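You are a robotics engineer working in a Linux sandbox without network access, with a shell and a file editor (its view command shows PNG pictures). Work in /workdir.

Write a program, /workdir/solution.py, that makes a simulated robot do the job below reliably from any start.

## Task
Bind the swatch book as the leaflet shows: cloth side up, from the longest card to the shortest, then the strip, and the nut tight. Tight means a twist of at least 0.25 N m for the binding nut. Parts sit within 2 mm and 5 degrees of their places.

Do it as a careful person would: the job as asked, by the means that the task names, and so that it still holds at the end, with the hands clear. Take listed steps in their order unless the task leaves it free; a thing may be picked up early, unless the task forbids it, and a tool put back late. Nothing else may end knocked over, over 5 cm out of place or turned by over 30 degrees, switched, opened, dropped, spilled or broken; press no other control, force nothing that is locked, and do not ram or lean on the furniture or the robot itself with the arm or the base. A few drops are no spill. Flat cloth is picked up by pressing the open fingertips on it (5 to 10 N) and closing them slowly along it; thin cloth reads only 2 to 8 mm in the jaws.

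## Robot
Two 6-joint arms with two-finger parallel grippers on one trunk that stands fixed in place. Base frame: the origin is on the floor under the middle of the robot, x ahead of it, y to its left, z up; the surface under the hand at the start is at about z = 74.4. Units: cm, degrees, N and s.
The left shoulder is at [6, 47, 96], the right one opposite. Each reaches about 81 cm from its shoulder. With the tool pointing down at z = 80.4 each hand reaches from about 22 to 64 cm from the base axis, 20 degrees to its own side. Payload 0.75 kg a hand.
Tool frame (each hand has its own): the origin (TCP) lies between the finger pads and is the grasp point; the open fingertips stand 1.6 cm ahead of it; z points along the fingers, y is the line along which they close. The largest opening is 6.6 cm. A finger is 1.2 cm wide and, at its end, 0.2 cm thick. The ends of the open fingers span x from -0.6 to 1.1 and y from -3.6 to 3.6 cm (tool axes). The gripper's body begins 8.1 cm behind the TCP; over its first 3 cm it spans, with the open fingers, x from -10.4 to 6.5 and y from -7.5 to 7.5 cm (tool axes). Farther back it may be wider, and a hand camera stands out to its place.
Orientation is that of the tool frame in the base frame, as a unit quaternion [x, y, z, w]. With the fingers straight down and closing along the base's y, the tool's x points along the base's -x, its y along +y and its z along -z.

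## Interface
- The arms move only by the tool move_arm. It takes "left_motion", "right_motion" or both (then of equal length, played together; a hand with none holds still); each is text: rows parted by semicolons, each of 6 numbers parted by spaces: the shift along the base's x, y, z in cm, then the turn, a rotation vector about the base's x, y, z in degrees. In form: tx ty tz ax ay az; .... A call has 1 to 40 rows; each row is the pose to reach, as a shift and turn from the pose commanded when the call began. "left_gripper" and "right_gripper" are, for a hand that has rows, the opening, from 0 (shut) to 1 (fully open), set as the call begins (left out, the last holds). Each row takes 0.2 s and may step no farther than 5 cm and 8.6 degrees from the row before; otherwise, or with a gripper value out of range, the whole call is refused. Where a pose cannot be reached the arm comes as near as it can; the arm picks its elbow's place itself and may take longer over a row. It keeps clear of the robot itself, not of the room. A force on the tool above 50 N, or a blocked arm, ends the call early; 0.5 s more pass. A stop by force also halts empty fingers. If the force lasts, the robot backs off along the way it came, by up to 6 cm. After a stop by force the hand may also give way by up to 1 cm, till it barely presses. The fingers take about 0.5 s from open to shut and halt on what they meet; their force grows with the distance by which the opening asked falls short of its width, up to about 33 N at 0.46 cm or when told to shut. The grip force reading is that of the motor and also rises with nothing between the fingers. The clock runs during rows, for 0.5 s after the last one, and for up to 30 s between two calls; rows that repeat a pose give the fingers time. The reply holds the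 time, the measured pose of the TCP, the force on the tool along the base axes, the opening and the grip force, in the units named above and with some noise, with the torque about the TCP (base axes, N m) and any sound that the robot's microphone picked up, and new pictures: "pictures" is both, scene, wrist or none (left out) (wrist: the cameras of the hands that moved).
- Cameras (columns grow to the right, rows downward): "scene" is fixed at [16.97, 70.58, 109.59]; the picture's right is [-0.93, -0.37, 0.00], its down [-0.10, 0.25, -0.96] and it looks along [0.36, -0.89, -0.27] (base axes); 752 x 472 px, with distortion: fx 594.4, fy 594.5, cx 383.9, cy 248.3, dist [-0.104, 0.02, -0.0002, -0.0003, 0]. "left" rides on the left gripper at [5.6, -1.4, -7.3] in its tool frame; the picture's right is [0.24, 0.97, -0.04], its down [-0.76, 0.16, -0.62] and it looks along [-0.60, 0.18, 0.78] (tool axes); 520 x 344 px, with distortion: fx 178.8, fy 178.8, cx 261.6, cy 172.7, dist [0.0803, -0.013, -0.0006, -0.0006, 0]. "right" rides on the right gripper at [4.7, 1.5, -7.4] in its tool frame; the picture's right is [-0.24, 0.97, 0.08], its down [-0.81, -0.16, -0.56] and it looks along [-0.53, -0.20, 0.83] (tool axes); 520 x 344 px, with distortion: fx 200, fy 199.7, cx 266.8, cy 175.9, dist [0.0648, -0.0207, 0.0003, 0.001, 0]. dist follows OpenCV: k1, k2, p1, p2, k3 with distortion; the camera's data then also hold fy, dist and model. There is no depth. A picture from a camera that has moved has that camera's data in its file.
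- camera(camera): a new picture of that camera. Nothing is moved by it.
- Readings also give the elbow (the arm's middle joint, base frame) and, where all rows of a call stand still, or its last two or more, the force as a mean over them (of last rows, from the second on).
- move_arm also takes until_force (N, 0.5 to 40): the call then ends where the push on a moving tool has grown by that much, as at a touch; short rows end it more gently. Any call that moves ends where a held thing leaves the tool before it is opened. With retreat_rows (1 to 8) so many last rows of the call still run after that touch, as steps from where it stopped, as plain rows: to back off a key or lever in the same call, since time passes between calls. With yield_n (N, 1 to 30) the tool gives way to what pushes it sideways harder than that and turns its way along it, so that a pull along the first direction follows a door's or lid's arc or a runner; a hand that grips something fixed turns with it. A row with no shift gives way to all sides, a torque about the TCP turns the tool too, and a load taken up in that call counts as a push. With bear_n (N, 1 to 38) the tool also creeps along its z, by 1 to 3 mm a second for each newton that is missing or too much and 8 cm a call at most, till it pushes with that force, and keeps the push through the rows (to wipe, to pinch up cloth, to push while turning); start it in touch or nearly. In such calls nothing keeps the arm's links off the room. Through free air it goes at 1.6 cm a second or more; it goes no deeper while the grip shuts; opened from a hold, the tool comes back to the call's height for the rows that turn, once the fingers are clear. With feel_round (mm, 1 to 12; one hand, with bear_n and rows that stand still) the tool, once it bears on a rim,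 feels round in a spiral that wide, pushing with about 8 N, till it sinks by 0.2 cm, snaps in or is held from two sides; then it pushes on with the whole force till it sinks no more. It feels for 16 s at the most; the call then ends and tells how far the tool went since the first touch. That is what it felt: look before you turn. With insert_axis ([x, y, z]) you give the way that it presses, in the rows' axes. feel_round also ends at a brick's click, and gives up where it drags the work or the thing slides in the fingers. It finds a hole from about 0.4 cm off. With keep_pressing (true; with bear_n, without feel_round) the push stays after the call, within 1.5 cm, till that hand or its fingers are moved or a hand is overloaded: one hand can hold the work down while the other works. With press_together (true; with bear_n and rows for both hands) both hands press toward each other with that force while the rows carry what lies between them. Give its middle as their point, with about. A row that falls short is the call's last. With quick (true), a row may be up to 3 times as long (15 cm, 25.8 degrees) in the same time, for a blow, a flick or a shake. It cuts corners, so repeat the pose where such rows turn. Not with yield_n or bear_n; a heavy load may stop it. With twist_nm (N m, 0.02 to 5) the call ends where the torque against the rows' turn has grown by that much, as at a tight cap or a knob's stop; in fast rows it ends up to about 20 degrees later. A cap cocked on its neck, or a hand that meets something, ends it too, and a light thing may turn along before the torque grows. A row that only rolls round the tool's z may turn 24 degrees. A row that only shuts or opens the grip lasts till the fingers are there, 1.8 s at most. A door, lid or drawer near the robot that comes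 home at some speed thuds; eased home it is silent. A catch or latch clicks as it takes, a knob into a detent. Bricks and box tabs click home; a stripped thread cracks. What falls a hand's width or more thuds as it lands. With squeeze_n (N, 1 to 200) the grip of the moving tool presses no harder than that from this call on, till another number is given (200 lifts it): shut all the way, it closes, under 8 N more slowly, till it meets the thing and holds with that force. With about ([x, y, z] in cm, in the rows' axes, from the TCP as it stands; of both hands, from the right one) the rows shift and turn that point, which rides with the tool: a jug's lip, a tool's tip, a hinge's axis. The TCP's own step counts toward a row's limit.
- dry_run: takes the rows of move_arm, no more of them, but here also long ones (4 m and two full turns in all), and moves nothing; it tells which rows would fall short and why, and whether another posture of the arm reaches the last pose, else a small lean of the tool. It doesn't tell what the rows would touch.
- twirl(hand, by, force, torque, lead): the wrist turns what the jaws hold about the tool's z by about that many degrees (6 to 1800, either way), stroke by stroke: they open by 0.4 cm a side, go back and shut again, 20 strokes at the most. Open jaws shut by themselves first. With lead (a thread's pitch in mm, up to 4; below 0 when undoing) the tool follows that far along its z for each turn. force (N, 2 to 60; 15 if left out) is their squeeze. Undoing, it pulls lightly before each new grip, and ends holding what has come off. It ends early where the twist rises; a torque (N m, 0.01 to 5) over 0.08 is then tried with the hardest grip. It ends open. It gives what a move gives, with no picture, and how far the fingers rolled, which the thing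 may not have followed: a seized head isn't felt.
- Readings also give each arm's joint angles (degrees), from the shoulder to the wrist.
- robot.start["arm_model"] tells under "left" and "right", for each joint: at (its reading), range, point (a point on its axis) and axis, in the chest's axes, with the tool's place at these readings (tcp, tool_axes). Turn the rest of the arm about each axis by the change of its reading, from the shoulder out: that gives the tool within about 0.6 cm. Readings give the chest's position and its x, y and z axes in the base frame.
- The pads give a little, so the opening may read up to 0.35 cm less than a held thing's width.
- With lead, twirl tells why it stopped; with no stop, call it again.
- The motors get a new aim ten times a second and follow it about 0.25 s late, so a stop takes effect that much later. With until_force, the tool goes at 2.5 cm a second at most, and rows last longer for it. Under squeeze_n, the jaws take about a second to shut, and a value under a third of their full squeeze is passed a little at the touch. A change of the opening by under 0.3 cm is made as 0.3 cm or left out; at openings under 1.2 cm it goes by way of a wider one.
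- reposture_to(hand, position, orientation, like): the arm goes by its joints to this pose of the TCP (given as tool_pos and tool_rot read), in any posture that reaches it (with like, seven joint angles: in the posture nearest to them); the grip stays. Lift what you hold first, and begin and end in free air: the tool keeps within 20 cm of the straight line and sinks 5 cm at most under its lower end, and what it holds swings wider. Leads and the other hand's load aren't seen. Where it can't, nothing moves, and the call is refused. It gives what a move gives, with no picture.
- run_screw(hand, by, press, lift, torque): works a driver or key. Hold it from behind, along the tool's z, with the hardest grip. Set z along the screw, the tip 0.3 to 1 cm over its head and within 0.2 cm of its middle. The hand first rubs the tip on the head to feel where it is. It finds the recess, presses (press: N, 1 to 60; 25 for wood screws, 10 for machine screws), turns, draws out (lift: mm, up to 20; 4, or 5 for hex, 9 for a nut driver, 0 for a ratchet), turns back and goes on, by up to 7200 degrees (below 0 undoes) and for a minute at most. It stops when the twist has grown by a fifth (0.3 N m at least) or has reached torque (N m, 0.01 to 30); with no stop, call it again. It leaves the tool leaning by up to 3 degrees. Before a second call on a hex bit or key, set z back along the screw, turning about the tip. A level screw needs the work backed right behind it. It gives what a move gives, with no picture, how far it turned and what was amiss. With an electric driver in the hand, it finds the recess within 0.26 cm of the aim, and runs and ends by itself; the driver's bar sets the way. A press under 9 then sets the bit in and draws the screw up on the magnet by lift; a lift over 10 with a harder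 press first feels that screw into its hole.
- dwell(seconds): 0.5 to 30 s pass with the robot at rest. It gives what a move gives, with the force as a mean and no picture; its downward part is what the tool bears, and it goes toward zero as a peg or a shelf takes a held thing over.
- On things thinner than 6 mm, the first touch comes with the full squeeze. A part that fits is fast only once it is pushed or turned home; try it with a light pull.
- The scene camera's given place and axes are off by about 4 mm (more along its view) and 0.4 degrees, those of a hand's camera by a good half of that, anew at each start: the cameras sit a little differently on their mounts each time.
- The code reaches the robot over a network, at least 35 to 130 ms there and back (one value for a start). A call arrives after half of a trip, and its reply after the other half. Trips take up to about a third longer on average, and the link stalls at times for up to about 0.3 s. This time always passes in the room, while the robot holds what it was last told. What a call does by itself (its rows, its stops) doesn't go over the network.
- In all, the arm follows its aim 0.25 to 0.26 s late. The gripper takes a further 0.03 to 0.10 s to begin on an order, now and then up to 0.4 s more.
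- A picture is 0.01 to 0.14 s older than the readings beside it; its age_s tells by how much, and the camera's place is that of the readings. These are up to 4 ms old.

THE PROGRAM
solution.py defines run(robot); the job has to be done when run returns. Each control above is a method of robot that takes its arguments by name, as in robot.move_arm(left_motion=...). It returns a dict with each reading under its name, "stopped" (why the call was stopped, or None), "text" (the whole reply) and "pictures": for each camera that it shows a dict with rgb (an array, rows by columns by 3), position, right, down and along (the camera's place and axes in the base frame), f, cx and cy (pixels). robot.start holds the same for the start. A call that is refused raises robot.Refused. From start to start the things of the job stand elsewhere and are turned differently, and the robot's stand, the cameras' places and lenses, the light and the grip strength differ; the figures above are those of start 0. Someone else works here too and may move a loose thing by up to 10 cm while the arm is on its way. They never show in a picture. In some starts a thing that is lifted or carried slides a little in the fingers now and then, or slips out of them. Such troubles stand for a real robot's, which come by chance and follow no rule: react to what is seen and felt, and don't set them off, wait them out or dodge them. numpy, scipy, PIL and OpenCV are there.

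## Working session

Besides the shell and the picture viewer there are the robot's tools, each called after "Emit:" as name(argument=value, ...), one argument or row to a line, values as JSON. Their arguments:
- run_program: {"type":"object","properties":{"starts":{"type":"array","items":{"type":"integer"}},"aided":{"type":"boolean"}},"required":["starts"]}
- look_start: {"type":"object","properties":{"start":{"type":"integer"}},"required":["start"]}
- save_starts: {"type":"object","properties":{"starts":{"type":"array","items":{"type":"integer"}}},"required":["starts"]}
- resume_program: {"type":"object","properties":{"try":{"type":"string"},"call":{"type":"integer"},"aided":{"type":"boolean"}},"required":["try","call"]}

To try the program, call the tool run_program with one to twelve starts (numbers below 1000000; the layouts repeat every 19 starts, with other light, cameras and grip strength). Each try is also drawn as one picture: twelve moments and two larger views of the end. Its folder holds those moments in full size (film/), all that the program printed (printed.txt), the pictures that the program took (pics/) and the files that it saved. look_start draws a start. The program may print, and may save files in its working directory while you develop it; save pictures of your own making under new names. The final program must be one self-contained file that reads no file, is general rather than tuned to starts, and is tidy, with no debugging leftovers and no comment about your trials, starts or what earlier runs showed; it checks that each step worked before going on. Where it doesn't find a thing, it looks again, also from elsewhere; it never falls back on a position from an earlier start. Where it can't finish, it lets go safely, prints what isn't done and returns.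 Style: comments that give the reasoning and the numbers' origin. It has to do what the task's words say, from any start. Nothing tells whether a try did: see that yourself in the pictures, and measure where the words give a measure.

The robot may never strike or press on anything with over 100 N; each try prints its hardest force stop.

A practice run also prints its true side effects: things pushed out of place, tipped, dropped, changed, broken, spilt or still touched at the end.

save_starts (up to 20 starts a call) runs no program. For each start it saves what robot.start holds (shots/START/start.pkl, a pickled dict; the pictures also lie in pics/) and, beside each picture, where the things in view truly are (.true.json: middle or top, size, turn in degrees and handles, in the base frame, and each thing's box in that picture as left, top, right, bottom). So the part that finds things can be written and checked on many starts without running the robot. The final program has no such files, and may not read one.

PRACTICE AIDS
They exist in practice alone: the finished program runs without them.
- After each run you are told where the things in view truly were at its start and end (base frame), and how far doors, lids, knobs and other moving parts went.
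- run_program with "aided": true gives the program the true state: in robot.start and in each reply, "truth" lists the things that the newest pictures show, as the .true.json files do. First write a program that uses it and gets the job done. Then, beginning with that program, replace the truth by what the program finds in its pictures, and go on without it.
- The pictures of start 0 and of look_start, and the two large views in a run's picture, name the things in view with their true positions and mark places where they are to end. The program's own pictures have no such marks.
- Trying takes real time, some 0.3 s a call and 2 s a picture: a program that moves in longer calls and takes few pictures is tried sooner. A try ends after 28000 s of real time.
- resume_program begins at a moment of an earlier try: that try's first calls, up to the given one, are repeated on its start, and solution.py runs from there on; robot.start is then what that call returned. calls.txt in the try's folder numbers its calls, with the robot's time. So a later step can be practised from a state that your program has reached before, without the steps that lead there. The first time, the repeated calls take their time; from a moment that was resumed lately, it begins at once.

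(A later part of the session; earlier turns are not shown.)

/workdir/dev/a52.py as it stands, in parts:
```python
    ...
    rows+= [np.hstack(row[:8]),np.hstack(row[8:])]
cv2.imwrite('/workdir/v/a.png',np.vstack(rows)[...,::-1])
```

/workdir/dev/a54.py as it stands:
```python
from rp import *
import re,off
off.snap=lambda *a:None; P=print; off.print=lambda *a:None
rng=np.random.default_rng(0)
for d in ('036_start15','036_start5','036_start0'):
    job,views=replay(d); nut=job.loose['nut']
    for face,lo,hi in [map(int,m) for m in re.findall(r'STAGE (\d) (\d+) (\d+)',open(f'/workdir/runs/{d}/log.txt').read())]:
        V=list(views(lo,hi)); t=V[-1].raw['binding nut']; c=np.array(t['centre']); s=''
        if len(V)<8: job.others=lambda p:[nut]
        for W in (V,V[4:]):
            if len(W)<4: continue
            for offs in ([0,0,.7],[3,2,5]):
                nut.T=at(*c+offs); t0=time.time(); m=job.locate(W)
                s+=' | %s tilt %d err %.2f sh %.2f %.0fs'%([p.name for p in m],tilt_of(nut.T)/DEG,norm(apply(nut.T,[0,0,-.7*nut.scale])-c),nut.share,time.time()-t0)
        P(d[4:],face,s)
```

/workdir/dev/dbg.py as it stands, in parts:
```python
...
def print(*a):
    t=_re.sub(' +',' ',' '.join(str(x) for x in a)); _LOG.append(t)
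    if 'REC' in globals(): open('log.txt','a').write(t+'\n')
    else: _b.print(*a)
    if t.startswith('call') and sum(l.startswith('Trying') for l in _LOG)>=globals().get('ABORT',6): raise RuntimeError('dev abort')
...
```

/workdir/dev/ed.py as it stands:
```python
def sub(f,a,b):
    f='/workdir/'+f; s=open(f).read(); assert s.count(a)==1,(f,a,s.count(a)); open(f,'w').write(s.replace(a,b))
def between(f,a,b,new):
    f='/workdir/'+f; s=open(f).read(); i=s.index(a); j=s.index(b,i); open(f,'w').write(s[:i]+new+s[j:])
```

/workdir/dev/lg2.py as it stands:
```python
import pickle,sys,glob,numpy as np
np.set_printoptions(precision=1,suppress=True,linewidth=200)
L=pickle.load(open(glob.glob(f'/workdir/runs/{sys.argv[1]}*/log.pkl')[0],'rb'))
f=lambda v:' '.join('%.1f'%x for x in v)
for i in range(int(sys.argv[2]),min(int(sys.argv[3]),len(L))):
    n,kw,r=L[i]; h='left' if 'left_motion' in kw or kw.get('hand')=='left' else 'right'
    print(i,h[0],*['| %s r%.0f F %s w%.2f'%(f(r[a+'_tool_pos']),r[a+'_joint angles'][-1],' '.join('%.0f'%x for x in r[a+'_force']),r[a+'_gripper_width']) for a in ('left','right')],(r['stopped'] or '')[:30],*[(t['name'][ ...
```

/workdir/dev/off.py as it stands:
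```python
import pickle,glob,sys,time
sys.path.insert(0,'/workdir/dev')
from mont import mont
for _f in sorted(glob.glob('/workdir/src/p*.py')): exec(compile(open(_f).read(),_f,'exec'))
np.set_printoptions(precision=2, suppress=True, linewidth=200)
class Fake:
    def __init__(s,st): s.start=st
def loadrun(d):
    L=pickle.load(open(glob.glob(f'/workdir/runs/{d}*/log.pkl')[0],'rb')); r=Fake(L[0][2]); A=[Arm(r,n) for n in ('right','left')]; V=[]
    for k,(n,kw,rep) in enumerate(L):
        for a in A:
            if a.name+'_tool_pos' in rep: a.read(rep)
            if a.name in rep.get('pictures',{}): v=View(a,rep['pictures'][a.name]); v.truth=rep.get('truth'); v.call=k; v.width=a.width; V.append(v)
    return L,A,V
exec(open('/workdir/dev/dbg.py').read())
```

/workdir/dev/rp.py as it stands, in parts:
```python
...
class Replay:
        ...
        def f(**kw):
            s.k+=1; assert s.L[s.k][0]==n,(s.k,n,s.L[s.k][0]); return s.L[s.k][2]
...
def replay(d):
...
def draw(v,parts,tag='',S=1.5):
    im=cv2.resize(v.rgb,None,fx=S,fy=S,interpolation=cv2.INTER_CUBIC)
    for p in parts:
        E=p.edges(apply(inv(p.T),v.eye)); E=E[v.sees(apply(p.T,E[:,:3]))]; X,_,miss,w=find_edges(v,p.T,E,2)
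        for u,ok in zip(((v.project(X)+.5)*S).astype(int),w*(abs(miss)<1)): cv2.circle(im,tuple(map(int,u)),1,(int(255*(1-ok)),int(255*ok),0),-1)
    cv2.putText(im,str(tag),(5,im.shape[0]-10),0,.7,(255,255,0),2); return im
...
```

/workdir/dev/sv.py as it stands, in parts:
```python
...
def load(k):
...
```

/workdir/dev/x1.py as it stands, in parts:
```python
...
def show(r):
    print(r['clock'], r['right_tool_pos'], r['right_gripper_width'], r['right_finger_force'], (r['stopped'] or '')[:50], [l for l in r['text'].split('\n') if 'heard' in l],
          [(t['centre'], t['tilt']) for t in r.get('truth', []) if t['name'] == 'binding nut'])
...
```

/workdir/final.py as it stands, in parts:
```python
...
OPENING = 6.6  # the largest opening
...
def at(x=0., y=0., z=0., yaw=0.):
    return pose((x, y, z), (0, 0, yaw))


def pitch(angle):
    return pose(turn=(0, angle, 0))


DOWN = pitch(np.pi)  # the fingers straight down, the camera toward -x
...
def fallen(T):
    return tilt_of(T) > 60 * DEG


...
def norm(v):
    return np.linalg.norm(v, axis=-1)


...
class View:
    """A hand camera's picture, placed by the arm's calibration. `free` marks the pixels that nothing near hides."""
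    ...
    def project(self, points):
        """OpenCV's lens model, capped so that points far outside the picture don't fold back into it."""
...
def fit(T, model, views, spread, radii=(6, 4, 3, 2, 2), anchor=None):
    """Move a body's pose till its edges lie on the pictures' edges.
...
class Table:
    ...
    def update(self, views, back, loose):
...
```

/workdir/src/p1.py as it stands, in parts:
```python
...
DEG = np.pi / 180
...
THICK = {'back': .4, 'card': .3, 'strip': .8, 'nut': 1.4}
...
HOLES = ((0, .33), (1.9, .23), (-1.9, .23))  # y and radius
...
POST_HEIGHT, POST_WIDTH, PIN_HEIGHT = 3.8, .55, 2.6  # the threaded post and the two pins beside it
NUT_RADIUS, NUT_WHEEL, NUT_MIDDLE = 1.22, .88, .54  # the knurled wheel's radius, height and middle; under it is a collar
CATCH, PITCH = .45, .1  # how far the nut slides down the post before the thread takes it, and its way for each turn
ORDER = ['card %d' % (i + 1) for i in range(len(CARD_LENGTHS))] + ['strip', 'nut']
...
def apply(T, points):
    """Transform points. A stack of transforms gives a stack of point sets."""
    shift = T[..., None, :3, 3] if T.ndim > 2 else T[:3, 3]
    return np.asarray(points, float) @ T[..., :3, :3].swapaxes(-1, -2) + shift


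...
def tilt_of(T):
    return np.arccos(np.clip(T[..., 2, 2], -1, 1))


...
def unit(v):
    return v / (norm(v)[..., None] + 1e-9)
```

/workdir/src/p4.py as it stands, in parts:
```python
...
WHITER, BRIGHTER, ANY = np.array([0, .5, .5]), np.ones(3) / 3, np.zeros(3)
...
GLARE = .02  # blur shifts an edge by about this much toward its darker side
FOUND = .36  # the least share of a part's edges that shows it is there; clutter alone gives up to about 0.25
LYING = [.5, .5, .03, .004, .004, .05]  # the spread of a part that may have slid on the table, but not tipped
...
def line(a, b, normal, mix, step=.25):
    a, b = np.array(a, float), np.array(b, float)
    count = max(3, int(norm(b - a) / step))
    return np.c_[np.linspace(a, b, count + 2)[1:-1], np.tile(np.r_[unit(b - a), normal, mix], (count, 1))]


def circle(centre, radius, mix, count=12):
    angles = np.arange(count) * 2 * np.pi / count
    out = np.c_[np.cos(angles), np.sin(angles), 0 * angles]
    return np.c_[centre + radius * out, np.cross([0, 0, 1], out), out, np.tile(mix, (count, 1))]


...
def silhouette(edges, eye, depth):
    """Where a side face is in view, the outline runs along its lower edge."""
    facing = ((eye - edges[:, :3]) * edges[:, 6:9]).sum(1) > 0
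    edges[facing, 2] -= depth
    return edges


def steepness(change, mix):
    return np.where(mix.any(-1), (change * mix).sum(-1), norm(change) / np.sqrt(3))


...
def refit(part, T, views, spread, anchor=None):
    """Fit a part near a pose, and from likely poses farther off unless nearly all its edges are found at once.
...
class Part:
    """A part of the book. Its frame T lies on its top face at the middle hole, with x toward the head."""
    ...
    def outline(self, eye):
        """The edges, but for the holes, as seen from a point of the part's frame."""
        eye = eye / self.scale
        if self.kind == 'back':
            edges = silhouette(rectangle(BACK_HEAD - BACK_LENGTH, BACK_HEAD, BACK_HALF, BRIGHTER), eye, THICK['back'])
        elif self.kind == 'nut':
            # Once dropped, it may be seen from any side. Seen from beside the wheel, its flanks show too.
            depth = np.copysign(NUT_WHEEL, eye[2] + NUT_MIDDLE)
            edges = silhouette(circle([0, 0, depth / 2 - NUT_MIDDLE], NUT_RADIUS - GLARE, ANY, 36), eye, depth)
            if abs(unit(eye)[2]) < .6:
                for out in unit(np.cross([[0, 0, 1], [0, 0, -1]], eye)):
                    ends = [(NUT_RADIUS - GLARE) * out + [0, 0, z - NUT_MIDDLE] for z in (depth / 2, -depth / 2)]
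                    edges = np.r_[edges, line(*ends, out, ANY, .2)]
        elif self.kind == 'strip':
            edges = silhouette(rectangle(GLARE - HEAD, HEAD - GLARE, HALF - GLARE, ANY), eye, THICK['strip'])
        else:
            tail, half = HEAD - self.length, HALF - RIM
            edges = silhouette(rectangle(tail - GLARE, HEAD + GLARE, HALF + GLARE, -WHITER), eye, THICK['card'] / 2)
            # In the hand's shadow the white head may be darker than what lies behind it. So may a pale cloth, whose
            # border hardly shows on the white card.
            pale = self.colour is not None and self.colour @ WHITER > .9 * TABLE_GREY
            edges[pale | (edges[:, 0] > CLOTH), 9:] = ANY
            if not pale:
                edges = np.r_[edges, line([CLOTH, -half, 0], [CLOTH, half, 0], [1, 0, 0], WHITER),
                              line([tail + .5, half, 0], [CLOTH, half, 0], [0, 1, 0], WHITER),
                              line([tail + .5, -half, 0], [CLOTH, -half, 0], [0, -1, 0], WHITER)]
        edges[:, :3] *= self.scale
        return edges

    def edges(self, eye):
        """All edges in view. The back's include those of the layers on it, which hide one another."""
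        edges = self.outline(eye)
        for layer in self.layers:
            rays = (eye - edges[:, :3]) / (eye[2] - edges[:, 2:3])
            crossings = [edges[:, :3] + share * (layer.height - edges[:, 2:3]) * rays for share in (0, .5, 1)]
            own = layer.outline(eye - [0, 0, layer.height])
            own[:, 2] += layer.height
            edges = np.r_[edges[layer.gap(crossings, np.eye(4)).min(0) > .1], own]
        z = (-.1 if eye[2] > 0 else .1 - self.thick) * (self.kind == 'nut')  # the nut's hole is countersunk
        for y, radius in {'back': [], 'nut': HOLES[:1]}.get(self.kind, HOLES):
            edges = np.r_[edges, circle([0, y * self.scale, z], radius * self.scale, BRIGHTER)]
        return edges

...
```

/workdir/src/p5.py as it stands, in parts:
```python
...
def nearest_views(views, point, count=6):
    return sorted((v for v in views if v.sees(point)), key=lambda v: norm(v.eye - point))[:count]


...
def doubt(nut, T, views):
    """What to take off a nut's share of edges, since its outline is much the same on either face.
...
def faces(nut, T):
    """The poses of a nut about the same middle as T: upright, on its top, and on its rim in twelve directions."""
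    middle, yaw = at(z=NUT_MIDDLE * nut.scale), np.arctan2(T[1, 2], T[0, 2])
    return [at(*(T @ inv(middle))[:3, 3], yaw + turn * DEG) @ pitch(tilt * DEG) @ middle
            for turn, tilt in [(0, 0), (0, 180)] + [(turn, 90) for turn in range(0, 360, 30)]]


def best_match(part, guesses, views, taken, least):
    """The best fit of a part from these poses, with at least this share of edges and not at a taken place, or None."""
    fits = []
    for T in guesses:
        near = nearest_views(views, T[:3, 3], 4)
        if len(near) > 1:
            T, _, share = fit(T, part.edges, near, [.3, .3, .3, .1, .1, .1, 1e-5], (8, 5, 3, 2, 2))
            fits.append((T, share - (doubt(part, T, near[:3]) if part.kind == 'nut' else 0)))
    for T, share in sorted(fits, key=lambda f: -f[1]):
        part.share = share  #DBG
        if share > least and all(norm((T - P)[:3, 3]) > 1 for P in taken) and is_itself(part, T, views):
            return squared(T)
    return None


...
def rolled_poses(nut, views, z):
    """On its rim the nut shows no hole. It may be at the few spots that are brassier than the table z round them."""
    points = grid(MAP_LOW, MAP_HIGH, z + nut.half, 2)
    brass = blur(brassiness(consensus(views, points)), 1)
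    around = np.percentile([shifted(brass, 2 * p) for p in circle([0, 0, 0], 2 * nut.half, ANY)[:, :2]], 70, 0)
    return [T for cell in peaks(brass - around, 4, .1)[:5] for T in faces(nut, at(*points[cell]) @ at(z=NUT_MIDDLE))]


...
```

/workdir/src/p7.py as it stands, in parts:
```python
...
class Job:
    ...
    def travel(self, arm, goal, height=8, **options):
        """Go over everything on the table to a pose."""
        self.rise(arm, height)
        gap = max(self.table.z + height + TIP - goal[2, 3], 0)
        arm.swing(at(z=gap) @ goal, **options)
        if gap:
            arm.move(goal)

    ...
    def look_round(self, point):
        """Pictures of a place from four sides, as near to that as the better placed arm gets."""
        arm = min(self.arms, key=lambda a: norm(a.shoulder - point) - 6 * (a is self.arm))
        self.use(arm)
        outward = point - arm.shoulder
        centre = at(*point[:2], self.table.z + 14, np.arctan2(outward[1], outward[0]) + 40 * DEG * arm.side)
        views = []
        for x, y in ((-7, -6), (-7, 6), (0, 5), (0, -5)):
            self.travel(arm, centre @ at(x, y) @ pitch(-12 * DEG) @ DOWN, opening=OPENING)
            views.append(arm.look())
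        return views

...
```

Emit:
run_program(
  starts=[15,5,11,2],
  aided=true,
)

```text
start 15: the program ran to its end; ended at 1510 s after 980 calls; force stops 0; side effects: none; picture: runs/037_start15/film.png
truly, at the start (base frame, cm): swatch book back middle [39.6, 6.4, 75.9], turned -92.0 degrees; green satin swatch middle [50.7, -3.2, 75.7], turned -74.0 degrees; cream cotton swatch middle [37.7, 23.8, 75.7], turned -86.0 degrees; red satin swatch middle [54.1, -11.1, 75.7], turned -89.0 degrees; grey wool swatch middle [38.2, -13.7, 75.7], turned -74.0 degrees; purple lining swatch middle [54.6, 25.6, 75.7], turned 92.0 degrees; black crepe swatch middle [35.0, -5.7, 75.7], turned 87.0 degrees; binding strip middle [52.7, 17.6, 75.9], turned -10.0 degrees; binding nut middle [31.5, -12.2, 75.1], turned 148.0 degrees; card rest middle [46.0, -8.3, 74.8], turned -81.0 degrees; orange tray middle [41.7, -27.6, 75.3], turned -144.0 degrees; card rest middle [45.1, 20.1, 74.8], turned -82.0 degrees; tension nut middle [35.5, -43.0, 74.7], turned -77.0 degrees; jar lid middle [41.2, 42.8, 75.2], turned -31.0 degrees
truly, at the end (base frame, cm): swatch book back middle [34.8, 2.4, 75.9], turned 88.0 degrees; green satin swatch middle [34.4, 2.4, 74.6], turned 87.0 degrees; cream cotton swatch middle [33.5, 2.3, 74.9], turned 87.0 degrees; red satin swatch middle [32.6, 2.4, 75.2], turned 87.0 degrees; grey wool swatch middle [31.7, 2.4, 75.4], turned 87.0 degrees; purple lining swatch middle [30.7, 2.5, 75.7], turned 88.0 degrees; black crepe swatch middle [29.8, 2.5, 76.0], turned 88.0 degrees; binding strip middle [28.0, 2.6, 76.5], turned 88.0 degrees; binding nut middle [28.0, 2.6, 77.5], turned 136.0 degrees; tension nut middle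 [35.5, -43.0, 74.7], turned -77.0 degrees; orange tray middle [41.7, -27.6, 75.3], turned -144.0 degrees; jar lid middle [41.2, 42.8, 75.2], turned -31.0 degrees; chalk jar middle [45.4, 47.6, 76.5], turned -50.0 degrees; nozzle slider middle [36.0, 55.8, 75.4], turned -94.0 degrees; card rest middle [45.2, 20.1, 74.8], turned -82.0 degrees; bobbin winder middle [49.0, -54.5, 78.7], turned -117.0 degrees
VERDICT ok ['stopped in row 8 (right hand): the arm was blo', 'stopped in row 7 (right hand): the arm was blo', 'stopped in row 8 (right hand): the arm was blo'] ['Stopped: harness', 'Stopped: harness', 'The swatch book is bound.']

start 5: the program ran to its end; ended at 1465 s after 919 calls; force stops 0; side effects: none; picture: runs/037_start5/film.png
truly, at the start (base frame, cm): swatch book back middle [43.4, -12.8, 76.7], turned -75.0 degrees; green satin swatch middle [55.2, 8.8, 76.2], turned 57.0 degrees; cream cotton swatch middle [41.6, -25.0, 76.2], turned -104.0 degrees; red satin swatch middle [50.9, 0.5, 76.2], turned -127.0 degrees; grey wool swatch middle [39.8, 10.1, 76.2], turned -138.0 degrees; purple lining swatch middle [57.0, -26.4, 76.2], turned 94.0 degrees; black crepe swatch middle [43.4, 18.8, 76.2], turned -138.0 degrees; binding strip middle [52.2, -34.2, 76.4], turned -152.0 degrees; binding nut middle [30.2, -24.0, 75.2], turned -13.0 degrees; card rest middle [48.0, -30.0, 75.2], turned -96.0 degrees; card rest middle [48.6, 8.7, 75.2], turned -130.0 degrees; orange tray middle [37.8, -52.5, 75.7], turned -107.0 degrees; leaflet middle [80.2, -19.1, 88.4], turned -108.0 degrees; jar lid middle [48.0, 26.3, 75.7], turned -108.0 degrees; nozzle slider middle [43.5, 34.9, 75.8], turned -95.0 degrees
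truly, at the end (base frame, cm): swatch book back middle [36.1, -7.6, 76.7], turned -7.0 degrees; green satin swatch middle [36.1, -7.2, 75.2], turned -8.0 degrees; cream cotton swatch middle [36.2, -6.1, 75.5], turned -8.0 degrees; red satin swatch middle [36.4, -5.1, 75.8], turned -8.0 degrees; grey wool swatch middle [36.6, -4.0, 76.1], turned -8.0 degrees; purple lining swatch middle [36.7, -3.0, 76.4], turned -8.0 degrees; black crepe swatch middle [36.9, -2.0, 76.7], turned -8.0 degrees; binding strip middle [37.2, 0.1, 77.3], turned 173.0 degrees; binding nut middle [37.1, 0.2, 78.5], turned 163.0 degrees; nozzle slider middle [43.5, 34.9, 75.8], turned -95.0 degrees; orange tray middle [37.8, -52.5, 75.7], turned -107.0 degrees; card rest middle [48.1, -29.9, 75.2], turned -96.0 degrees; jar lid middle [48.0, 26.3, 75.7], turned -108.0 degrees; tension nut middle [30.0, -65.9, 75.3], turned -52.0 degrees; chalk jar middle [58.2, 35.1, 76.9], turned -111.0 degrees; card rest middle [48.6, 8.7, 75.2], turned -130.0 degrees
VERDICT ok [] ['Stopped: harness', 'Stopped: harness', 'The swatch book is bound.']

start 11: the program ran to its end; ended at 1342 s after 797 calls; force stops 0; side effects: none; picture: runs/037_start11/film.png
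truly, at the start (base frame, cm): swatch book back middle [38.1, -6.6, 75.2], turned -101.0 degrees; green satin swatch middle [38.0, 14.8, 74.8], turned 97.0 degrees; cream cotton swatch middle [27.3, -23.5, 74.8], turned 89.0 degrees; red satin swatch middle [39.4, 4.8, 74.8], turned 95.0 degrees; grey wool swatch middle [25.6, 4.7, 74.8], turned 94.0 degrees; purple lining swatch middle [41.6, -27.3, 74.8], turned 67.0 degrees; black crepe swatch middle [23.7, 14.8, 74.8], turned 85.0 degrees; binding strip middle [35.8, -34.9, 75.1], turned -105.0 degrees; binding nut middle [43.9, -23.6, 73.9], turned -103.0 degrees; card rest middle [33.0, 9.8, 73.8], turned -91.0 degrees; card rest middle [32.0, -29.0, 73.8], turned -105.0 degrees; leaflet middle [62.4, -23.9, 86.7], turned -99.0 degrees; jar lid middle [43.4, 27.0, 74.2], turned -146.0 degrees; orange tray middle [24.1, -47.8, 74.3], turned -46.0 degrees; chalk jar middle [36.2, 34.5, 75.4], turned -118.0 degrees; puffer bulb middle [50.2, 33.8, 75.8], turned -106.0 degrees
truly, at the end (base frame, cm): swatch book back middle [33.7, -10.5, 75.2], turned 49.0 degrees; green satin swatch middle [33.4, -10.3, 73.7], turned 49.0 degrees; cream cotton swatch middle [32.6, -9.6, 74.0], turned 49.0 degrees; red satin swatch middle [31.7, -8.9, 74.3], turned 49.0 degrees; grey wool swatch middle [30.9, -8.2, 74.6], turned 49.0 degrees; purple lining swatch middle [30.1, -7.6, 74.9], turned 49.0 degrees; black crepe swatch middle [29.3, -6.9, 75.3], turned 49.0 degrees; binding strip middle [27.8, -5.6, 75.8], turned -131.0 degrees; binding nut middle [37.4, -54.7, 74.3], turned -20.0 degrees; nozzle slider middle [29.5, 39.4, 74.3], turned -139.0 degrees; chalk jar middle [36.2, 34.5, 75.4], turned -118.0 degrees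; card rest middle [32.0, -29.1, 73.8], turned -105.0 degrees; orange tray middle [24.1, -47.8, 74.3], turned -46.0 degrees; jar lid middle [43.4, 27.0, 74.2], turned -146.0 degrees; puffer bulb middle [50.2, 33.8, 75.8], turned -106.0 degrees; card rest middle [33.0, 9.8, 73.8], turned -91.0 degrees
VERDICT  nut OFF  ['stopped in row 5 (right hand): the held thing ', 'stopped in row 5 (left hand): the held thing l'] ['Stopped: harness', 'Stopped: harness', 'Stopped: the nut is nowhere to be seen. Not done: nut, tightening.']

start 2: the program ran to its end; ended at 1342 s after 909 calls; force stops 0; side effects: none; picture: runs/037_start2/film.png
truly, at the start (base frame, cm): swatch book back middle [47.7, 6.1, 75.8], turned -104.0 degrees; green satin swatch middle [47.1, 30.4, 75.6], turned 86.0 degrees; cream cotton swatch middle [34.3, -0.5, 75.6], turned -118.0 degrees; red satin swatch middle [48.5, 21.4, 75.6], turned -94.0 degrees; grey wool swatch middle [33.6, 22.6, 75.6], turned -91.0 degrees; purple lining swatch middle [48.6, -5.8, 75.6], turned 53.0 degrees; black crepe swatch middle [32.5, 31.9, 75.6], turned 94.0 degrees; binding strip middle [39.7, -11.6, 75.9], turned 0.0 degrees; binding nut middle [52.0, -18.3, 74.5], turned 145.0 degrees; card rest middle [38.4, -7.3, 74.6], turned -110.0 degrees; card rest middle [41.6, 26.6, 74.6], turned -94.0 degrees; orange tray middle [36.4, -32.8, 75.1], turned -84.0 degrees; jar lid middle [44.6, 47.4, 75.0], turned -113.0 degrees; puffer bulb middle [54.4, 44.6, 76.8], turned -69.0 degrees; chalk jar middle [48.8, 52.7, 76.3], turned -89.0 degrees; leaflet middle [73.5, -5.2, 87.8], turned -103.0 degrees
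truly, at the end (base frame, cm): swatch book back middle [38.5, 8.0, 75.8], turned 68.0 degrees; green satin swatch middle [38.1, 8.3, 74.4], turned 69.0 degrees; cream cotton swatch middle [37.2, 8.6, 74.7], turned 69.0 degrees; red satin swatch middle [36.3, 9.0, 75.0], turned 69.0 degrees; grey wool swatch middle [35.4, 9.3, 75.3], turned 69.0 degrees; purple lining swatch middle [34.5, 9.7, 75.6], turned 69.0 degrees; black crepe swatch middle [33.6, 10.0, 75.9], turned 69.0 degrees; binding strip middle [31.9, 10.7, 76.4], turned 68.0 degrees; binding nut middle [31.8, 10.7, 77.5], turned -109.0 degrees; tension nut middle [23.2, -46.4, 74.5], turned -94.0 degrees; orange tray middle [36.4, -32.8, 75.1], turned -84.0 degrees; card rest middle [41.6, 26.6, 74.6], turned -94.0 degrees; jar lid middle [44.6, 47.4, 75.0], turned -113.0 degrees; bobbin winder middle [37.5, -56.5, 78.7], turned -48.0 degrees; chalk jar middle [48.8, 52.7, 76.3], turned -89.0 degrees; card rest middle [38.4, -7.2, 74.6], turned -110.0 degrees
VERDICT ok [] ['Stopped: harness', 'Stopped: harness', 'The swatch book is bound.']
```

```bash
cd /workdir; for s in 15 11; do echo == $s; sed -n '/^NUT/,/^hold/p' runs/037_start$s/log.txt | cut -c1-150 | awk '/^ track/{printf " t%s",$NF; next} /^ (peck|true|seat|inspect|pull)/{next} /truth.*swatch/{next} {print}' ; done; for s in 5 2; do echo == $s; grep -E "^(NUT|righting|search)|truth" runs/037_start$s/log.txt | cut -c1-90; done
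```

```text
== 15
NUT tilt 0
 truth [('binding nut', [31.5, -12.1, 75.1], 148.0, 0)]
Stopped: harness
righting 29.0 right 8 11 1.11 [ 28. -15. 75.58 0. 0. 120. ]
 t0.74 t0.74 t0.73 err [-0.01 -0.01 -0.06] [-5.0, -4.6, 3.7] lack 0.00
 hand [ 0.52 -0.26 0.23 0.18 0.19 -0.05] 0.72 2.24
 hand [-0.03 -0.01 -0.04 -0. -0. 0. ] 0.69 2.24
Trying again: stopped in row 8 (right hand): the arm was blocked (arm near the robot's body); the commanded pose is now the measured one
call 408
search nut [ 28.02 -15.1 75.08 48.93 -86.62 93.24] 0.56
NUT tilt 85
 truth [('binding nut', [28.0, -14.5, 75.1], -1.0, 90)]
Stopped: harness
righting 16.9 right 8 0 0.11 [ 28. -10. 75.24 0. 0. 90. ]
 t0.85 t0.91 t0.67 err [-0.05 0.04 -0.14] [-4.4, -9.0, 3.4] lack 0.00
 hand [-0. 0.03 -0.08 -0. 0. 0. ] 0.46 2.18
 hand [-0.14 0.14 -0.37 -0.07 0.19 0.09] 0.79 2.18
NUT tilt 173
 truth [('binding nut', [28.2, -9.5, 74.7], 75.0, 180)]
righting 26.9 right 8 3 1.11 [ 28. -15. 75.58 0. 0. 0. ]
 t0.87 t0.72 t0.68 err [-0.07 -0.07 -0.12] [-3.3, -3.4, 5.9] lack 0.00
 hand [-0.11 0.38 -0.17 0.03 0.04 0.05] 0.71 2.24
 hand [ 0.01 -0.09 0.03 -0. -0. -0. ] 0.70 2.24
Trying again: stopped in row 7 (right hand): the arm was blocked (arm near the robot's body); the commanded pose is now the measured one
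call 576
search nut [ 28.8 -14.03 75.03 -66.38 69.13 68.43] 0.57
NUT tilt 88
 truth [('binding nut', [28.8, -14.8, 75.1], 179.0, 90)]
righting 16.0 right 8 0 0.11 [ 28. -11. 75.24 0. 0. 90. ]
 t0.86 t0.79 t0.66 err [ 0.03 0.03 -0.02] [-4.6, -9.1, 4.7] lack 0.00
 hand [-0.01 -0. 0.03 0. 0. 0. ] 0.45 2.18
 hand [ 0.02 -0.01 0.01 0. 0. 0. ] 0.71 2.18
Trying again: stopped in row 8 (right hand): the arm was blocked (arm near the robot's body); the commanded pose is now the measured one
call 660
NUT tilt 0
 truth [('binding nut', [28.3, -11.0, 74.7], 166.0, 0)]
nut leg 0.0 right [-0.15 0. 0.55 -0. 0. 0. ] False call 714
 t0.74 t0.68 t0.68 err [0.06 0.05 0. ] [1.2, 1.2, 3.1] lack 0.00
 hand [-0.13 0.05 0.04 0. 0. 0. ] 0.65 2.24
 hand [-0.02 0.01 -0.04 0. 0. 0. ] 0.86 2.24
 t0.76 hand [ 0.03 -0.01 0.02 0. 0. 0. ] 0.82 2.24
 t0.87 hand [ 0.02 -0.02 0.08 0. 0. 0. ] 0.84 2.24
 t0.88hold 0.5 [-14.29 -1.55 1.48 12.95 -31.27 43.72]
== 11
NUT tilt 12
 truth [('binding nut', [43.9, -23.6, 73.9], -103.0, 16)]
Stopped: harness
righting 24.9 right 0 7 1.11 [ 37. -48. 74.91 0. 0. 30. ]
 t0.69 t0.69 t0.73 err [-0.07 -0.02 -0.1 ] [1.3, 2.4, 2.9] lack 0.00
 hand [-0.03 -0.05 -0.15 -0. 0. -0. ] 0.72 2.48
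 hand [-0.04 0.04 -0.09 0. 0. -0. ] 0.56 2.48
search nut [ 37.63 -46.68 74.51 0. 0. -0. ] 0.86
NUT tilt 0
 truth [('binding nut', [37.7, -46.7, 73.7], -140.0, 0)]
Stopped: harness
righting 24.9 right 0 3 1.11 [ 38. -54. 74.91 0. 0. 160. ]
 t0.87 t0.79 t0.79 err [-0.06 0.04 -0.06] [-6.1, 2.2, 3.3] lack 0.00
 hand [-0.02 0.06 -0.36 -0.06 -0.04 -0.02] 0.71 2.56
 hand [-0.12 0.02 -0.3 -0.2 0.1 0.05] 0.48 2.56
search nut False 0.01
search nut False 0.05
search nut False 0.03
Stopped: the nut is nowhere to be seen. Not done: nut, tightening.
== 5
NUT tilt 0
 truth [('binding nut', [30.2, -24.0, 75.2], -13.0, 0)]
righting 29.4 right 0 10 1.11 [ 51. -19. 76.24 0. 0. 10. ]
NUT tilt 89
 truth [('binding nut', [51.0, -18.7, 75.8], 40.0, 90)]
righting 16.6 right 0 6 0.11 [ 31. -26. 75.86 0. 0. -80. ]
search nut [ 30.46 -24.81 74.44 -0.02 -176.32 1.85] 0.81
NUT tilt 176
 truth [('binding nut', [30.7, -24.9, 75.7], -126.0, 166)]
righting 26.7 right 0 8 1.11 [ 52. -19. 76.24 0. 0. 70. ]
search nut [ 51.75 -18.97 75.68 70.84 -99.22 -121.77] 0.61
NUT tilt 89
 truth [('binding nut', [52.3, -19.6, 75.8], 39.0, 90)]
righting 16.3 right 0 6 0.11 [ 31. -26. 75.86 0. 0. -80. ]
NUT tilt 4
 truth [('binding nut', [31.4, -26.7, 75.2], 115.0, 0)]
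== 2
NUT tilt 0
 truth [('binding nut', [52.0, -18.3, 74.5], 145.0, 0)]
righting 28.1 right 8 5 1.11 [ 50. -24. 75.24 0. 0. 130. ]
NUT tilt 83
 truth [('binding nut', [49.9, -23.7, 75.0], 9.0, 90)]
righting 17.0 right 8 0 0.11 [ 47. -22. 74.89 0. 0. 130. ]
NUT tilt 178
 truth [('binding nut', [46.6, -21.8, 75.0], -66.0, 170)]
righting 28.5 right 8 2 1.11 [ 52. -24. 75.24 -0. -0. -140. ]
NUT tilt 91
 truth [('binding nut', [50.9, -23.6, 75.0], 10.0, 90)]
righting 14.6 right 8 0 0.11 [ 47. -22. 74.89 0. 0. 130. ]
NUT tilt 0
 truth [('binding nut', [46.6, -22.0, 74.5], 144.0, 0)]
NUT tilt 0
 truth [('binding nut', [25.6, 6.7, 74.5], 144.0, 0)]
```

```bash
cd /workdir && python3 dev/lg2.py 037_start15 402 414 | cut -c1-170; cd dev; cat > a56.py <<'E'
from rp import *
import re,off
ims=[]
def test(d,lo,hi):
    job,views=replay(d); nut=job.loose['nut']; V=list(views(lo,hi)); c=np.array(V[-1].raw['binding nut']['centre'])
    P=rolled_poses(nut,V,job.table.z); print(d,len(V),c,'spots',[(p[:2,3]-c[:2]).round(1) for p in P[::14]])
    near=nearest_views(V,c,4)
    for tag,G in (('spot',[p for p in P if norm(p[:3,3]-c)<3]),('true',faces(nut,at(*c)@at(z=.54)))):
        F=[fit(T,nut.edges,near,[.3,.3,.3,.1,.1,.1,1e-5],(8,5,3,2,2))[::2] for T in G]; print(' ',tag,np.array([f[1] for f in F]))
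    nut.T=max(F,key=lambda f:f[1])[0]; row=[]
    for v in near+near[:4-len(near)]:
        im=draw(v,[nut],S=5); u=v.project(c)*5; row.append(cv2.getRectSubPix(im,(220,220),tuple(map(float,u))))
    ims.append(np.hstack(row))
L=pickle.load(open('/workdir/runs/037_start11/log.pkl','rb')); k=max(i for i,l in enumerate(L) if l[2].get('right_gripper_width',9)<3); del L
test('037_start11',k+3,k+60); test('036_start0',70,120); test('036_start15',225,235); test('037_start15',409,465)
cv2.imwrite('/workdir/v/a.png',np.vstack(ims)[...,::-1])
E
python3 a56.py
```

```text
402 r | 23.5 33.6 96.4 r30 F 4 -5 1 w6.03 | 28.0 -15.7 77.1 r29 F -3 -3 5 w2.24 
403 r | 23.5 33.6 96.4 r30 F 4 -5 1 w6.03 | 28.3 -15.2 76.3 r25 F -5 -3 12 w2.24 
404 r | 23.5 33.6 96.4 r30 F 4 -5 1 w6.03 | 28.3 -15.2 76.3 r25 F 3 3 0 w3.12 
405 r | 23.5 33.6 96.4 r30 F 5 -4 0 w6.03 | 28.1 -15.2 81.4 r42 F 5 5 -7 w3.12 
406 r | 23.5 33.6 96.4 r30 F 4 -4 1 w6.03 | 28.2 -15.2 83.9 r52 F -1 -0 -6 w3.12 
407 r | 23.5 33.6 96.4 r30 F -0 1 -1 w6.03 | 21.7 -17.2 84.5 r62 F 0 2 3 w6.60 stopped in row 8 (right hand):
408 r | 23.5 33.6 96.4 r30 F -2 1 -1 w6.03 | 21.7 -17.1 84.5 r62 F 1 2 4 w6.60 
409 r | 23.5 33.6 96.4 r30 F -1 1 -1 w6.03 | 21.7 -17.1 84.5 r62 F 0 0 5 w6.60 
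410 r | 23.5 33.6 96.4 r30 F -2 2 -1 w6.03 | 21.6 -17.2 85.3 r65 F -0 0 -7 w6.60 
411 r | 23.5 33.6 96.4 r30 F -1 2 -1 w6.03 | 21.6 -17.3 85.1 r65 F -1 0 3 w6.60 
412 l | 23.5 33.6 96.3 r30 F 0 -1 2 w6.03 | 21.6 -17.3 85.1 r65 F 0 1 2 w6.60 
413 r | 23.5 33.6 96.3 r30 F -0 -1 2 w6.03 | 19.9 -23.0 85.4 r66 F 4 5 -3 w6.60 
back [(0.18, np.float64(1.047))]
037_start11 22 [ 37.4 -54.7  74.3] spots [array([-0.4,  0.2]), array([ 10.1, 118.2]), array([-19.4,  23.2]), array([  6.6, 108.7]), array([ 32.1, 100.7])]
  spot [0.42 0.44 0.47 0.45 0.51 0.48 0.37 0.36 0.37 0.43 0.5  0.43 0.45 0.43]
  true [0.39 0.41 0.38 0.49 0.54 0.62 0.4  0.36 0.38 0.49 0.65 0.67 0.4  0.34]
036_start0 22 [ 43.2 -36.8  75.7] spots [array([-0.2, -0.2]), array([ 2.3, 25.8]), array([11.8, 20.8]), array([15.8, 21.3]), array([ 7.8, 15.3])]
  spot [0.48 0.46 0.48 0.36 0.51 0.54 0.5  0.48 0.46 0.43 0.53 0.55 0.49 0.41]
  true [0.5  0.47 0.4  0.41 0.43 0.66 0.57 0.36 0.43 0.44 0.57 0.81 0.7  0.41]
036_start15 4 [ 31.4 -37.3  75.1] spots [array([ 0.1, -0.2]), array([ 1.1, 21.3]), array([ 14.6, -18.7]), array([ 16.6, -14.2]), array([21.6, 23.8])]
  spot [0.42 0.5  0.43 0.47 0.48 0.52 0.66 0.49 0.47 0.41 0.47 0.57 0.72 0.57]
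  true [0.46 0.47 0.42 0.44 0.48 0.52 0.66 0.53 0.45 0.39 0.45 0.49 0.74 0.54]
back [(0.17, np.float64(0.931))]
037_start15 22 [ 28.  -14.5  75.1] spots [array([0., 0.]), array([-11.,  19.]), array([-11.5,  10.5]), array([18. , 76.5]), array([19.5, 73. ])]
  spot [0.44 0.41 0.44 0.37 0.52 0.64 0.45 0.42 0.47 0.39 0.55 0.66 0.44 0.45]
  true [0.44 0.41 0.45 0.36 0.51 0.63 0.42 0.42 0.48 0.41 0.55 0.66 0.45 0.47]
```

View /workdir/v/a.png

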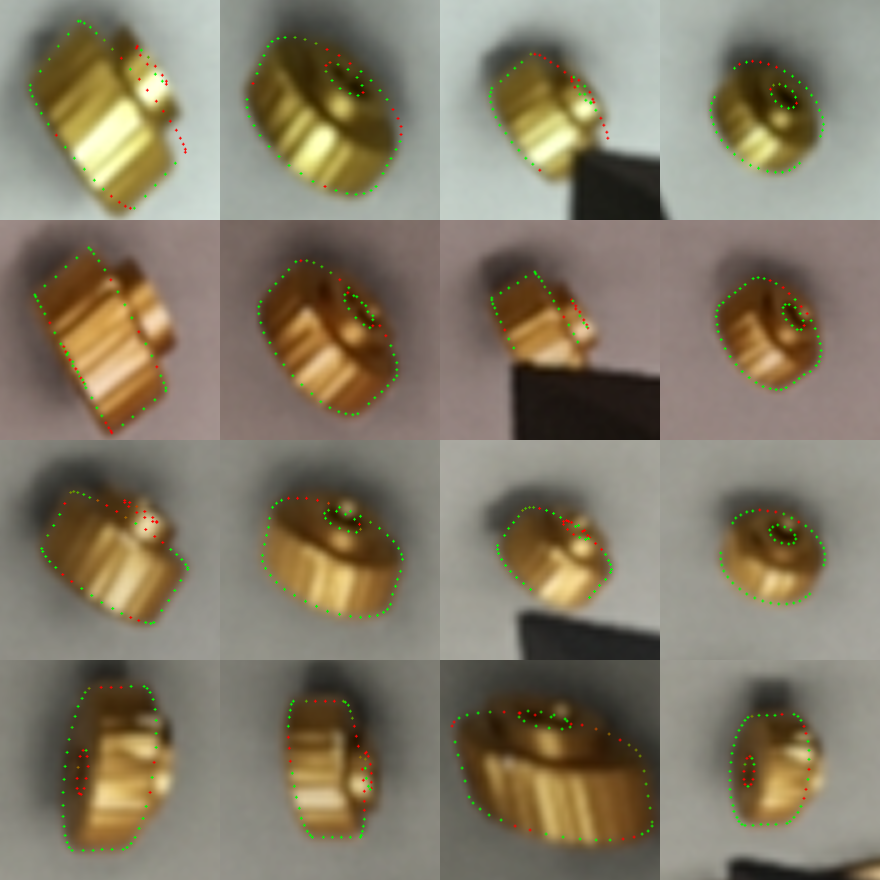

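```bash
cd /workdir/dev && python3 - <<'E'
from ed import *
sub('src/p1.py',"""NUT_RADIUS, NUT_WHEEL, NUT_MIDDLE = 1.22, .88, .54  # the knurled wheel's radius, height and middle; under it is a collar
""","""NUT_RADIUS, NUT_WHEEL, NUT_MIDDLE = 1.22, .88, .54  # the knurled wheel's radius, height and middle below the top
COLLAR = .68  # the radius of the collar under the wheel
""")
between('src/p4.py',"            # Once dropped, it may be seen","        elif self.kind == 'strip'","""            edges = nut_outline(eye)
""")
sub('src/p4.py','def steepness(','''def nut_outline(eye):
    """A nut that has fallen may be seen from any side. From beside it, flanks and collar show instead of the hole."""
    slope = unit(eye + [0, 0, NUT_MIDDLE])[2]
    depth = np.copysign(NUT_WHEEL, slope)
    edges = [silhouette(circle([0, 0, depth / 2 - NUT_MIDDLE], NUT_RADIUS - GLARE, ANY, 36), eye, depth)]
    side, down = unit(np.cross([0, 0, 1], eye)), np.array([0, 0, -1])
    if abs(slope) < .6:
        edges += [line(NUT_RADIUS * out, NUT_RADIUS * out + 2 * NUT_MIDDLE * down, out, ANY) for out in (side, -side)]
    if abs(slope) < .35:
        collar = circle(THICK['nut'] * down, COLLAR, ANY, 24)
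        edges.append(collar[collar[:, 6:9] @ unit(eye) * np.sign(slope) > .2])
    else:  # the hole is countersunk by 0.1 at both ends
        edges.append(circle((.1 if slope > 0 else THICK['nut'] - .1) * down, HOLES[0][1], BRIGHTER))
    return np.concatenate(edges)


def steepness(''')
between('src/p4.py',"        z = (-.1 if eye[2] > 0","        return edges\n\n    @property","""        for y, radius in HOLES if self.kind in ('card', 'strip') else []:
            edges = np.r_[edges, circle([0, y * self.scale, 0], radius * self.scale, BRIGHTER)]
""")
E
grep -n "layer.outline\|but for the holes" ../src/*.py
cat > a57.py <<'E'
from rp import *
import re,off,os
f='/workdir/v/rimsets.pkl'
if not os.path.exists(f):
    S=[]
    for d in ('036_start15','036_start5','036_start0','037_start15','037_start5','037_start11','037_start2'):
        job,views=replay(d); nut=job.loose['nut']; groups={}
        for v in views(50):
            t=v.raw.get('binding nut')
            if v.width>6.4 and t and t['tilt']>80: groups.setdefault((round(t['centre'][0]),round(t['centre'][1]),t['tilt']//10,t['yaw']//20),[]).append(v)
        for V in groups.values():
            t=V[-1].raw['binding nut']; c=np.array(t['centre'])
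            if len(V)<4: continue
            P=[p for p in rolled_poses(nut,V[:22],job.table.z) if norm(p[:3,3]-c)<3] or faces(nut,at(*c)@at(.2,.2,.54)); near=nearest_views(V[:22],c,4)
            for v in near: v.arm=None; v.truth=None
            S.append((d,t,nut.scale,P,[v.__dict__ for v in near]))
    pickle.dump(S,open(f,'wb'))
for d,t,s,P,N in pickle.load(open(f,'rb')):
    near=[]
    for n in N: v=View.__new__(View); v.__dict__.update(n); near.append(v)
    nut=Part('nut',s,None); o=''
    for mode in (0,1,2):
        F=[fit(T,nut.edges,near,[.3,.3,.3,.1,.1,.1,1e-5],(8,5,3,2,2)[mode:])[::2] if mode<2 else refit(nut,T,near,[.2,.2,.1,.03,.03,.1]) for T in P]
        sh=np.array([f[1]-doubt(nut,f[0],near[:3]) for f in F]); k=sh.argmax(); T=F[k][0]
        other=max(x for x,f in zip(sh,F) if f[0][:3,2]@T[:3,2]<.5)
        o+=' | %.2f vs %.2f tilt %3d dir %4d err %.2f'%(sh[k],other,tilt_of(T)/DEG,np.arctan2(T[1,2],T[0,2])/DEG,norm(apply(T,[0,0,-.7*s])-t['centre']))
    print(d[2:],t['tilt'],o)
E
python3 a57.py
```

```text
../src/p4.py:177:        """The edges, but for the holes, as seen from a point of the part's frame."""
../src/p4.py:205:            own = layer.outline(eye - [0, 0, layer.height])
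back [(0.22, np.float64(1.06))]
back [(0.22, np.float64(0.978))]
6_start15 90  | 0.73 vs 0.60 tilt  90 dir  -59 err 0.08 | 0.73 vs 0.60 tilt  90 dir  -59 err 0.08 | 0.75 vs 0.60 tilt  91 dir  -57 err 0.11
6_start15 180  | 0.78 vs 0.59 tilt 177 dir -156 err 0.14 | 0.79 vs 0.59 tilt 177 dir -161 err 0.14 | 0.72 vs 0.62 tilt 179 dir  162 err 0.27
6_start15 90  | 0.69 vs 0.53 tilt  88 dir  -59 err 0.11 | 0.68 vs 0.52 tilt  88 dir  -59 err 0.11 | 0.68 vs 0.53 tilt  89 dir  -59 err 0.10
6_start5 90  | 0.69 vs 0.45 tilt  87 dir  128 err 0.09 | 0.69 vs 0.55 tilt  87 dir  128 err 0.08 | 0.69 vs 0.57 tilt  89 dir  128 err 0.10
6_start5 180  | 0.83 vs 0.71 tilt 177 dir  162 err 0.09 | 0.81 vs 0.66 tilt 176 dir  163 err 0.10 | 0.82 vs 0.56 tilt 174 dir  145 err 0.11
6_start5 90  | 0.72 vs 0.49 tilt  85 dir  119 err 0.08 | 0.73 vs 0.58 tilt  85 dir  120 err 0.08 | 0.76 vs 0.59 tilt  79 dir  118 err 0.09
6_start0 90  | 0.63 vs 0.46 tilt  90 dir  -88 err 0.28 | 0.77 vs 0.43 tilt  91 dir  -89 err 0.23 | 0.76 vs 0.48 tilt  90 dir  -89 err 0.24
6_start0 180  | 0.81 vs 0.58 tilt 178 dir  164 err 0.22 | 0.81 vs 0.59 tilt 178 dir  163 err 0.22 | 0.75 vs 0.60 tilt 179 dir   46 err 0.10
6_start0 90  | 0.83 vs 0.67 tilt  85 dir  121 err 0.33 | 0.84 vs 0.66 tilt  85 dir  121 err 0.33 | 0.83 vs 0.70 tilt  85 dir  121 err 0.27
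7_start15 90  | 0.64 vs 0.48 tilt  87 dir  -90 err 0.09 | 0.65 vs 0.49 tilt  88 dir  -90 err 0.11 | 0.66 vs 0.51 tilt  89 dir  -90 err 0.10
7_start15 180  | 0.76 vs 0.50 tilt 175 dir -178 err 0.19 | 0.75 vs 0.47 tilt 175 dir -171 err 0.19 | 0.70 vs 0.57 tilt 177 dir  130 err 0.19
7_start15 90  | 0.63 vs 0.40 tilt  87 dir   88 err 0.15 | 0.66 vs 0.53 tilt  86 dir   89 err 0.16 | 0.65 vs 0.54 tilt  88 dir   89 err 0.16
7_start5 90  | 0.74 vs 0.59 tilt  89 dir  -46 err 0.17 | 0.72 vs 0.61 tilt  88 dir  -51 err 0.18 | 0.76 vs 0.65 tilt  89 dir  -49 err 0.18
7_start5 166  | 0.80 vs 0.63 tilt 176 dir -163 err 0.56 | 0.81 vs 0.65 tilt 175 dir -159 err 0.56 | 0.76 vs 0.53 tilt 177 dir  130 err 0.55
7_start5 90  | 0.74 vs 0.56 tilt  87 dir  128 err 0.24 | 0.70 vs 0.60 tilt  89 dir  126 err 0.28 | 0.77 vs 0.62 tilt  85 dir  130 err 0.25
7_start11 90  | 0.48 vs 0.46 tilt  85 dir   55 err 0.42 | 0.44 vs 0.41 tilt  84 dir   56 err 0.43 | 0.69 vs 0.44 tilt  92 dir -110 err 0.10
7_start2 90  | 0.74 vs 0.56 tilt  85 dir  106 err 0.74 | 0.70 vs 0.57 tilt  85 dir  106 err 0.75 | 0.74 vs 0.58 tilt  85 dir  104 err 0.72
7_start2 170  | 0.80 vs 0.62 tilt 178 dir   10 err 1.08 | 0.80 vs 0.61 tilt 178 dir   13 err 1.09 | 0.73 vs 0.56 tilt 179 dir  172 err 0.85
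7_start2 90  | 0.72 vs 0.58 tilt  87 dir  -81 err 0.69 | 0.72 vs 0.66 tilt  88 dir  -81 err 0.69 | 0.74 vs 0.57 tilt  87 dir  -81 err 0.69
```

```bash
cd /workdir/dev && python3 - <<'E'
from ed import *
between('src/p4.py','def nut_outline','def steepness(','''def nut_outline(eye):
    """A nut that has fallen may be seen from any side. From beside it, the wheel's flanks and the collar show too."""
    slope, side = unit(eye + [0, 0, NUT_MIDDLE])[2], unit(np.cross([0, 0, 1], eye))
    depth = np.copysign(NUT_WHEEL, slope)
    edges = [silhouette(circle([0, 0, depth / 2 - NUT_MIDDLE], NUT_RADIUS - GLARE, ANY, 36), eye, depth)]
    if abs(slope) < .6:
        edges += [line(NUT_RADIUS * out, NUT_RADIUS * out - [0, 0, 2 * NUT_MIDDLE], out, ANY) for out in (side, -side)]
    if abs(slope) < GLANCING:
        collar = circle([0, 0, -THICK['nut']], COLLAR, ANY, 24)
        edges.append(collar[collar[:, 6:9] @ unit(eye) * np.sign(slope) > .2])
    return np.concatenate(edges)


''')
between('src/p4.py',"        for y, radius in HOLES if self.kind","        return edges\n\n    @property","""        holes = {'back': [], 'nut': HOLES[:1] if abs(unit(eye)[2]) > GLANCING else []}.get(self.kind, HOLES)
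        z = (-.1 if eye[2] > 0 else .1 - self.thick) * (self.kind == 'nut')  # the nut's is countersunk at both ends
        for y, radius in holes:
            edges = np.r_[edges, circle([0, y * self.scale, z], radius * self.scale, BRIGHTER)]
""")
sub('src/p4.py',"FOUND = .36","GLANCING = .35  # the sine of the flattest view that still shows the nut's hole\nFOUND = .36")
sub('src/p5.py',"""            T, _, share = fit(T, part.edges, near, [.3, .3, .3, .1, .1, .1, 1e-5], (8, 5, 3, 2, 2))
""","""            if fallen(T):  # a nut's knurls and shadow offer many false edges
                T, share = refit(part, T, near, [.2, .2, .1, .03, .03, .1])
            else:
                T, _, share = fit(T, part.edges, near, [.3, .3, .3, .1, .1, .1, 1e-5], (8, 5, 3, 2, 2))
""")
sub('src/p7.py',"self.travel(arm, centre @ at(x, y) @ pitch(-12 * DEG) @ DOWN, opening=OPENING)","self.travel(arm, centre @ at(x, y) @ pitch(-12 * DEG) @ DOWN, 12, opening=OPENING)  # over the platform")
E
python3 a54.py | cut -c1-170 > /tmp/o1 & python3 t_loc.py 1 7 11 12; wait; cat /tmp/o1; cd ..; sh dev/final.sh
```

```text
1 [([], [], '3s'), ([], [], '98s')]
7 [([], [], '3s'), ([], [], '85s')]
11 [([], [], '3s'), ([], [], '100s')]
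12 [([], [], '3s'), ([], [], '100s')]
start15 1  | [] tilt 91 err 0.10 sh 0.73 3s | [] tilt 90 err 0.08 sh 0.73 26s | [] tilt 92 err 0.10 sh 0.68 3s | [] tilt 90 err 0.07 sh 0.71 24s
start15 2  | [] tilt 179 err 0.21 sh 0.77 3s | [] tilt 179 err 0.19 sh 0.78 29s | [] tilt 175 err 0.09 sh 0.73 3s | [] tilt 179 err 0.09 sh 0.74 26s
start15 1  | [] tilt 90 err 0.22 sh 0.70 3s | [] tilt 89 err 0.10 sh 0.68 10s
start15 0  | [] tilt 0 err 0.11 sh 0.80 3s | [] tilt 0 err 0.11 sh 0.80 13s
start5 1  | [] tilt 88 err 0.04 sh 0.71 3s | [] tilt 83 err 0.17 sh 0.73 28s | [] tilt 88 err 0.12 sh 0.77 3s | [] tilt 89 err 0.17 sh 0.76 25s
start5 2  | [] tilt 179 err 0.14 sh 0.79 3s | [] tilt 179 err 0.11 sh 0.81 22s | [] tilt 177 err 0.25 sh 0.79 3s | [] tilt 0 err 0.51 sh 0.78 20s
start5 1  | [] tilt 84 err 0.15 sh 0.74 3s | [] tilt 79 err 0.09 sh 0.75 5s
start5 0  | [] tilt 0 err 0.14 sh 0.80 3s | [] tilt 0 err 0.12 sh 0.80 9s
start0 1  | [] tilt 90 err 0.15 sh 0.76 3s | [] tilt 90 err 0.24 sh 0.75 29s | [] tilt 90 err 0.38 sh 0.78 3s | [] tilt 92 err 0.40 sh 0.79 29s
start0 2  | [] tilt 179 err 0.09 sh 0.76 3s | [] tilt 179 err 0.19 sh 0.80 29s | [] tilt 177 err 0.32 sh 0.80 3s | [] tilt 179 err 0.35 sh 0.79 29s
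start0 1  | [] tilt 83 err 0.31 sh 0.84 2s | [] tilt 86 err 0.37 sh 0.85 11s
start0 0  | [] tilt 0 err 0.28 sh 0.85 3s | [] tilt 0 err 0.30 sh 0.84 12s
undefined set() unused {'_'}
1844 final.py
```

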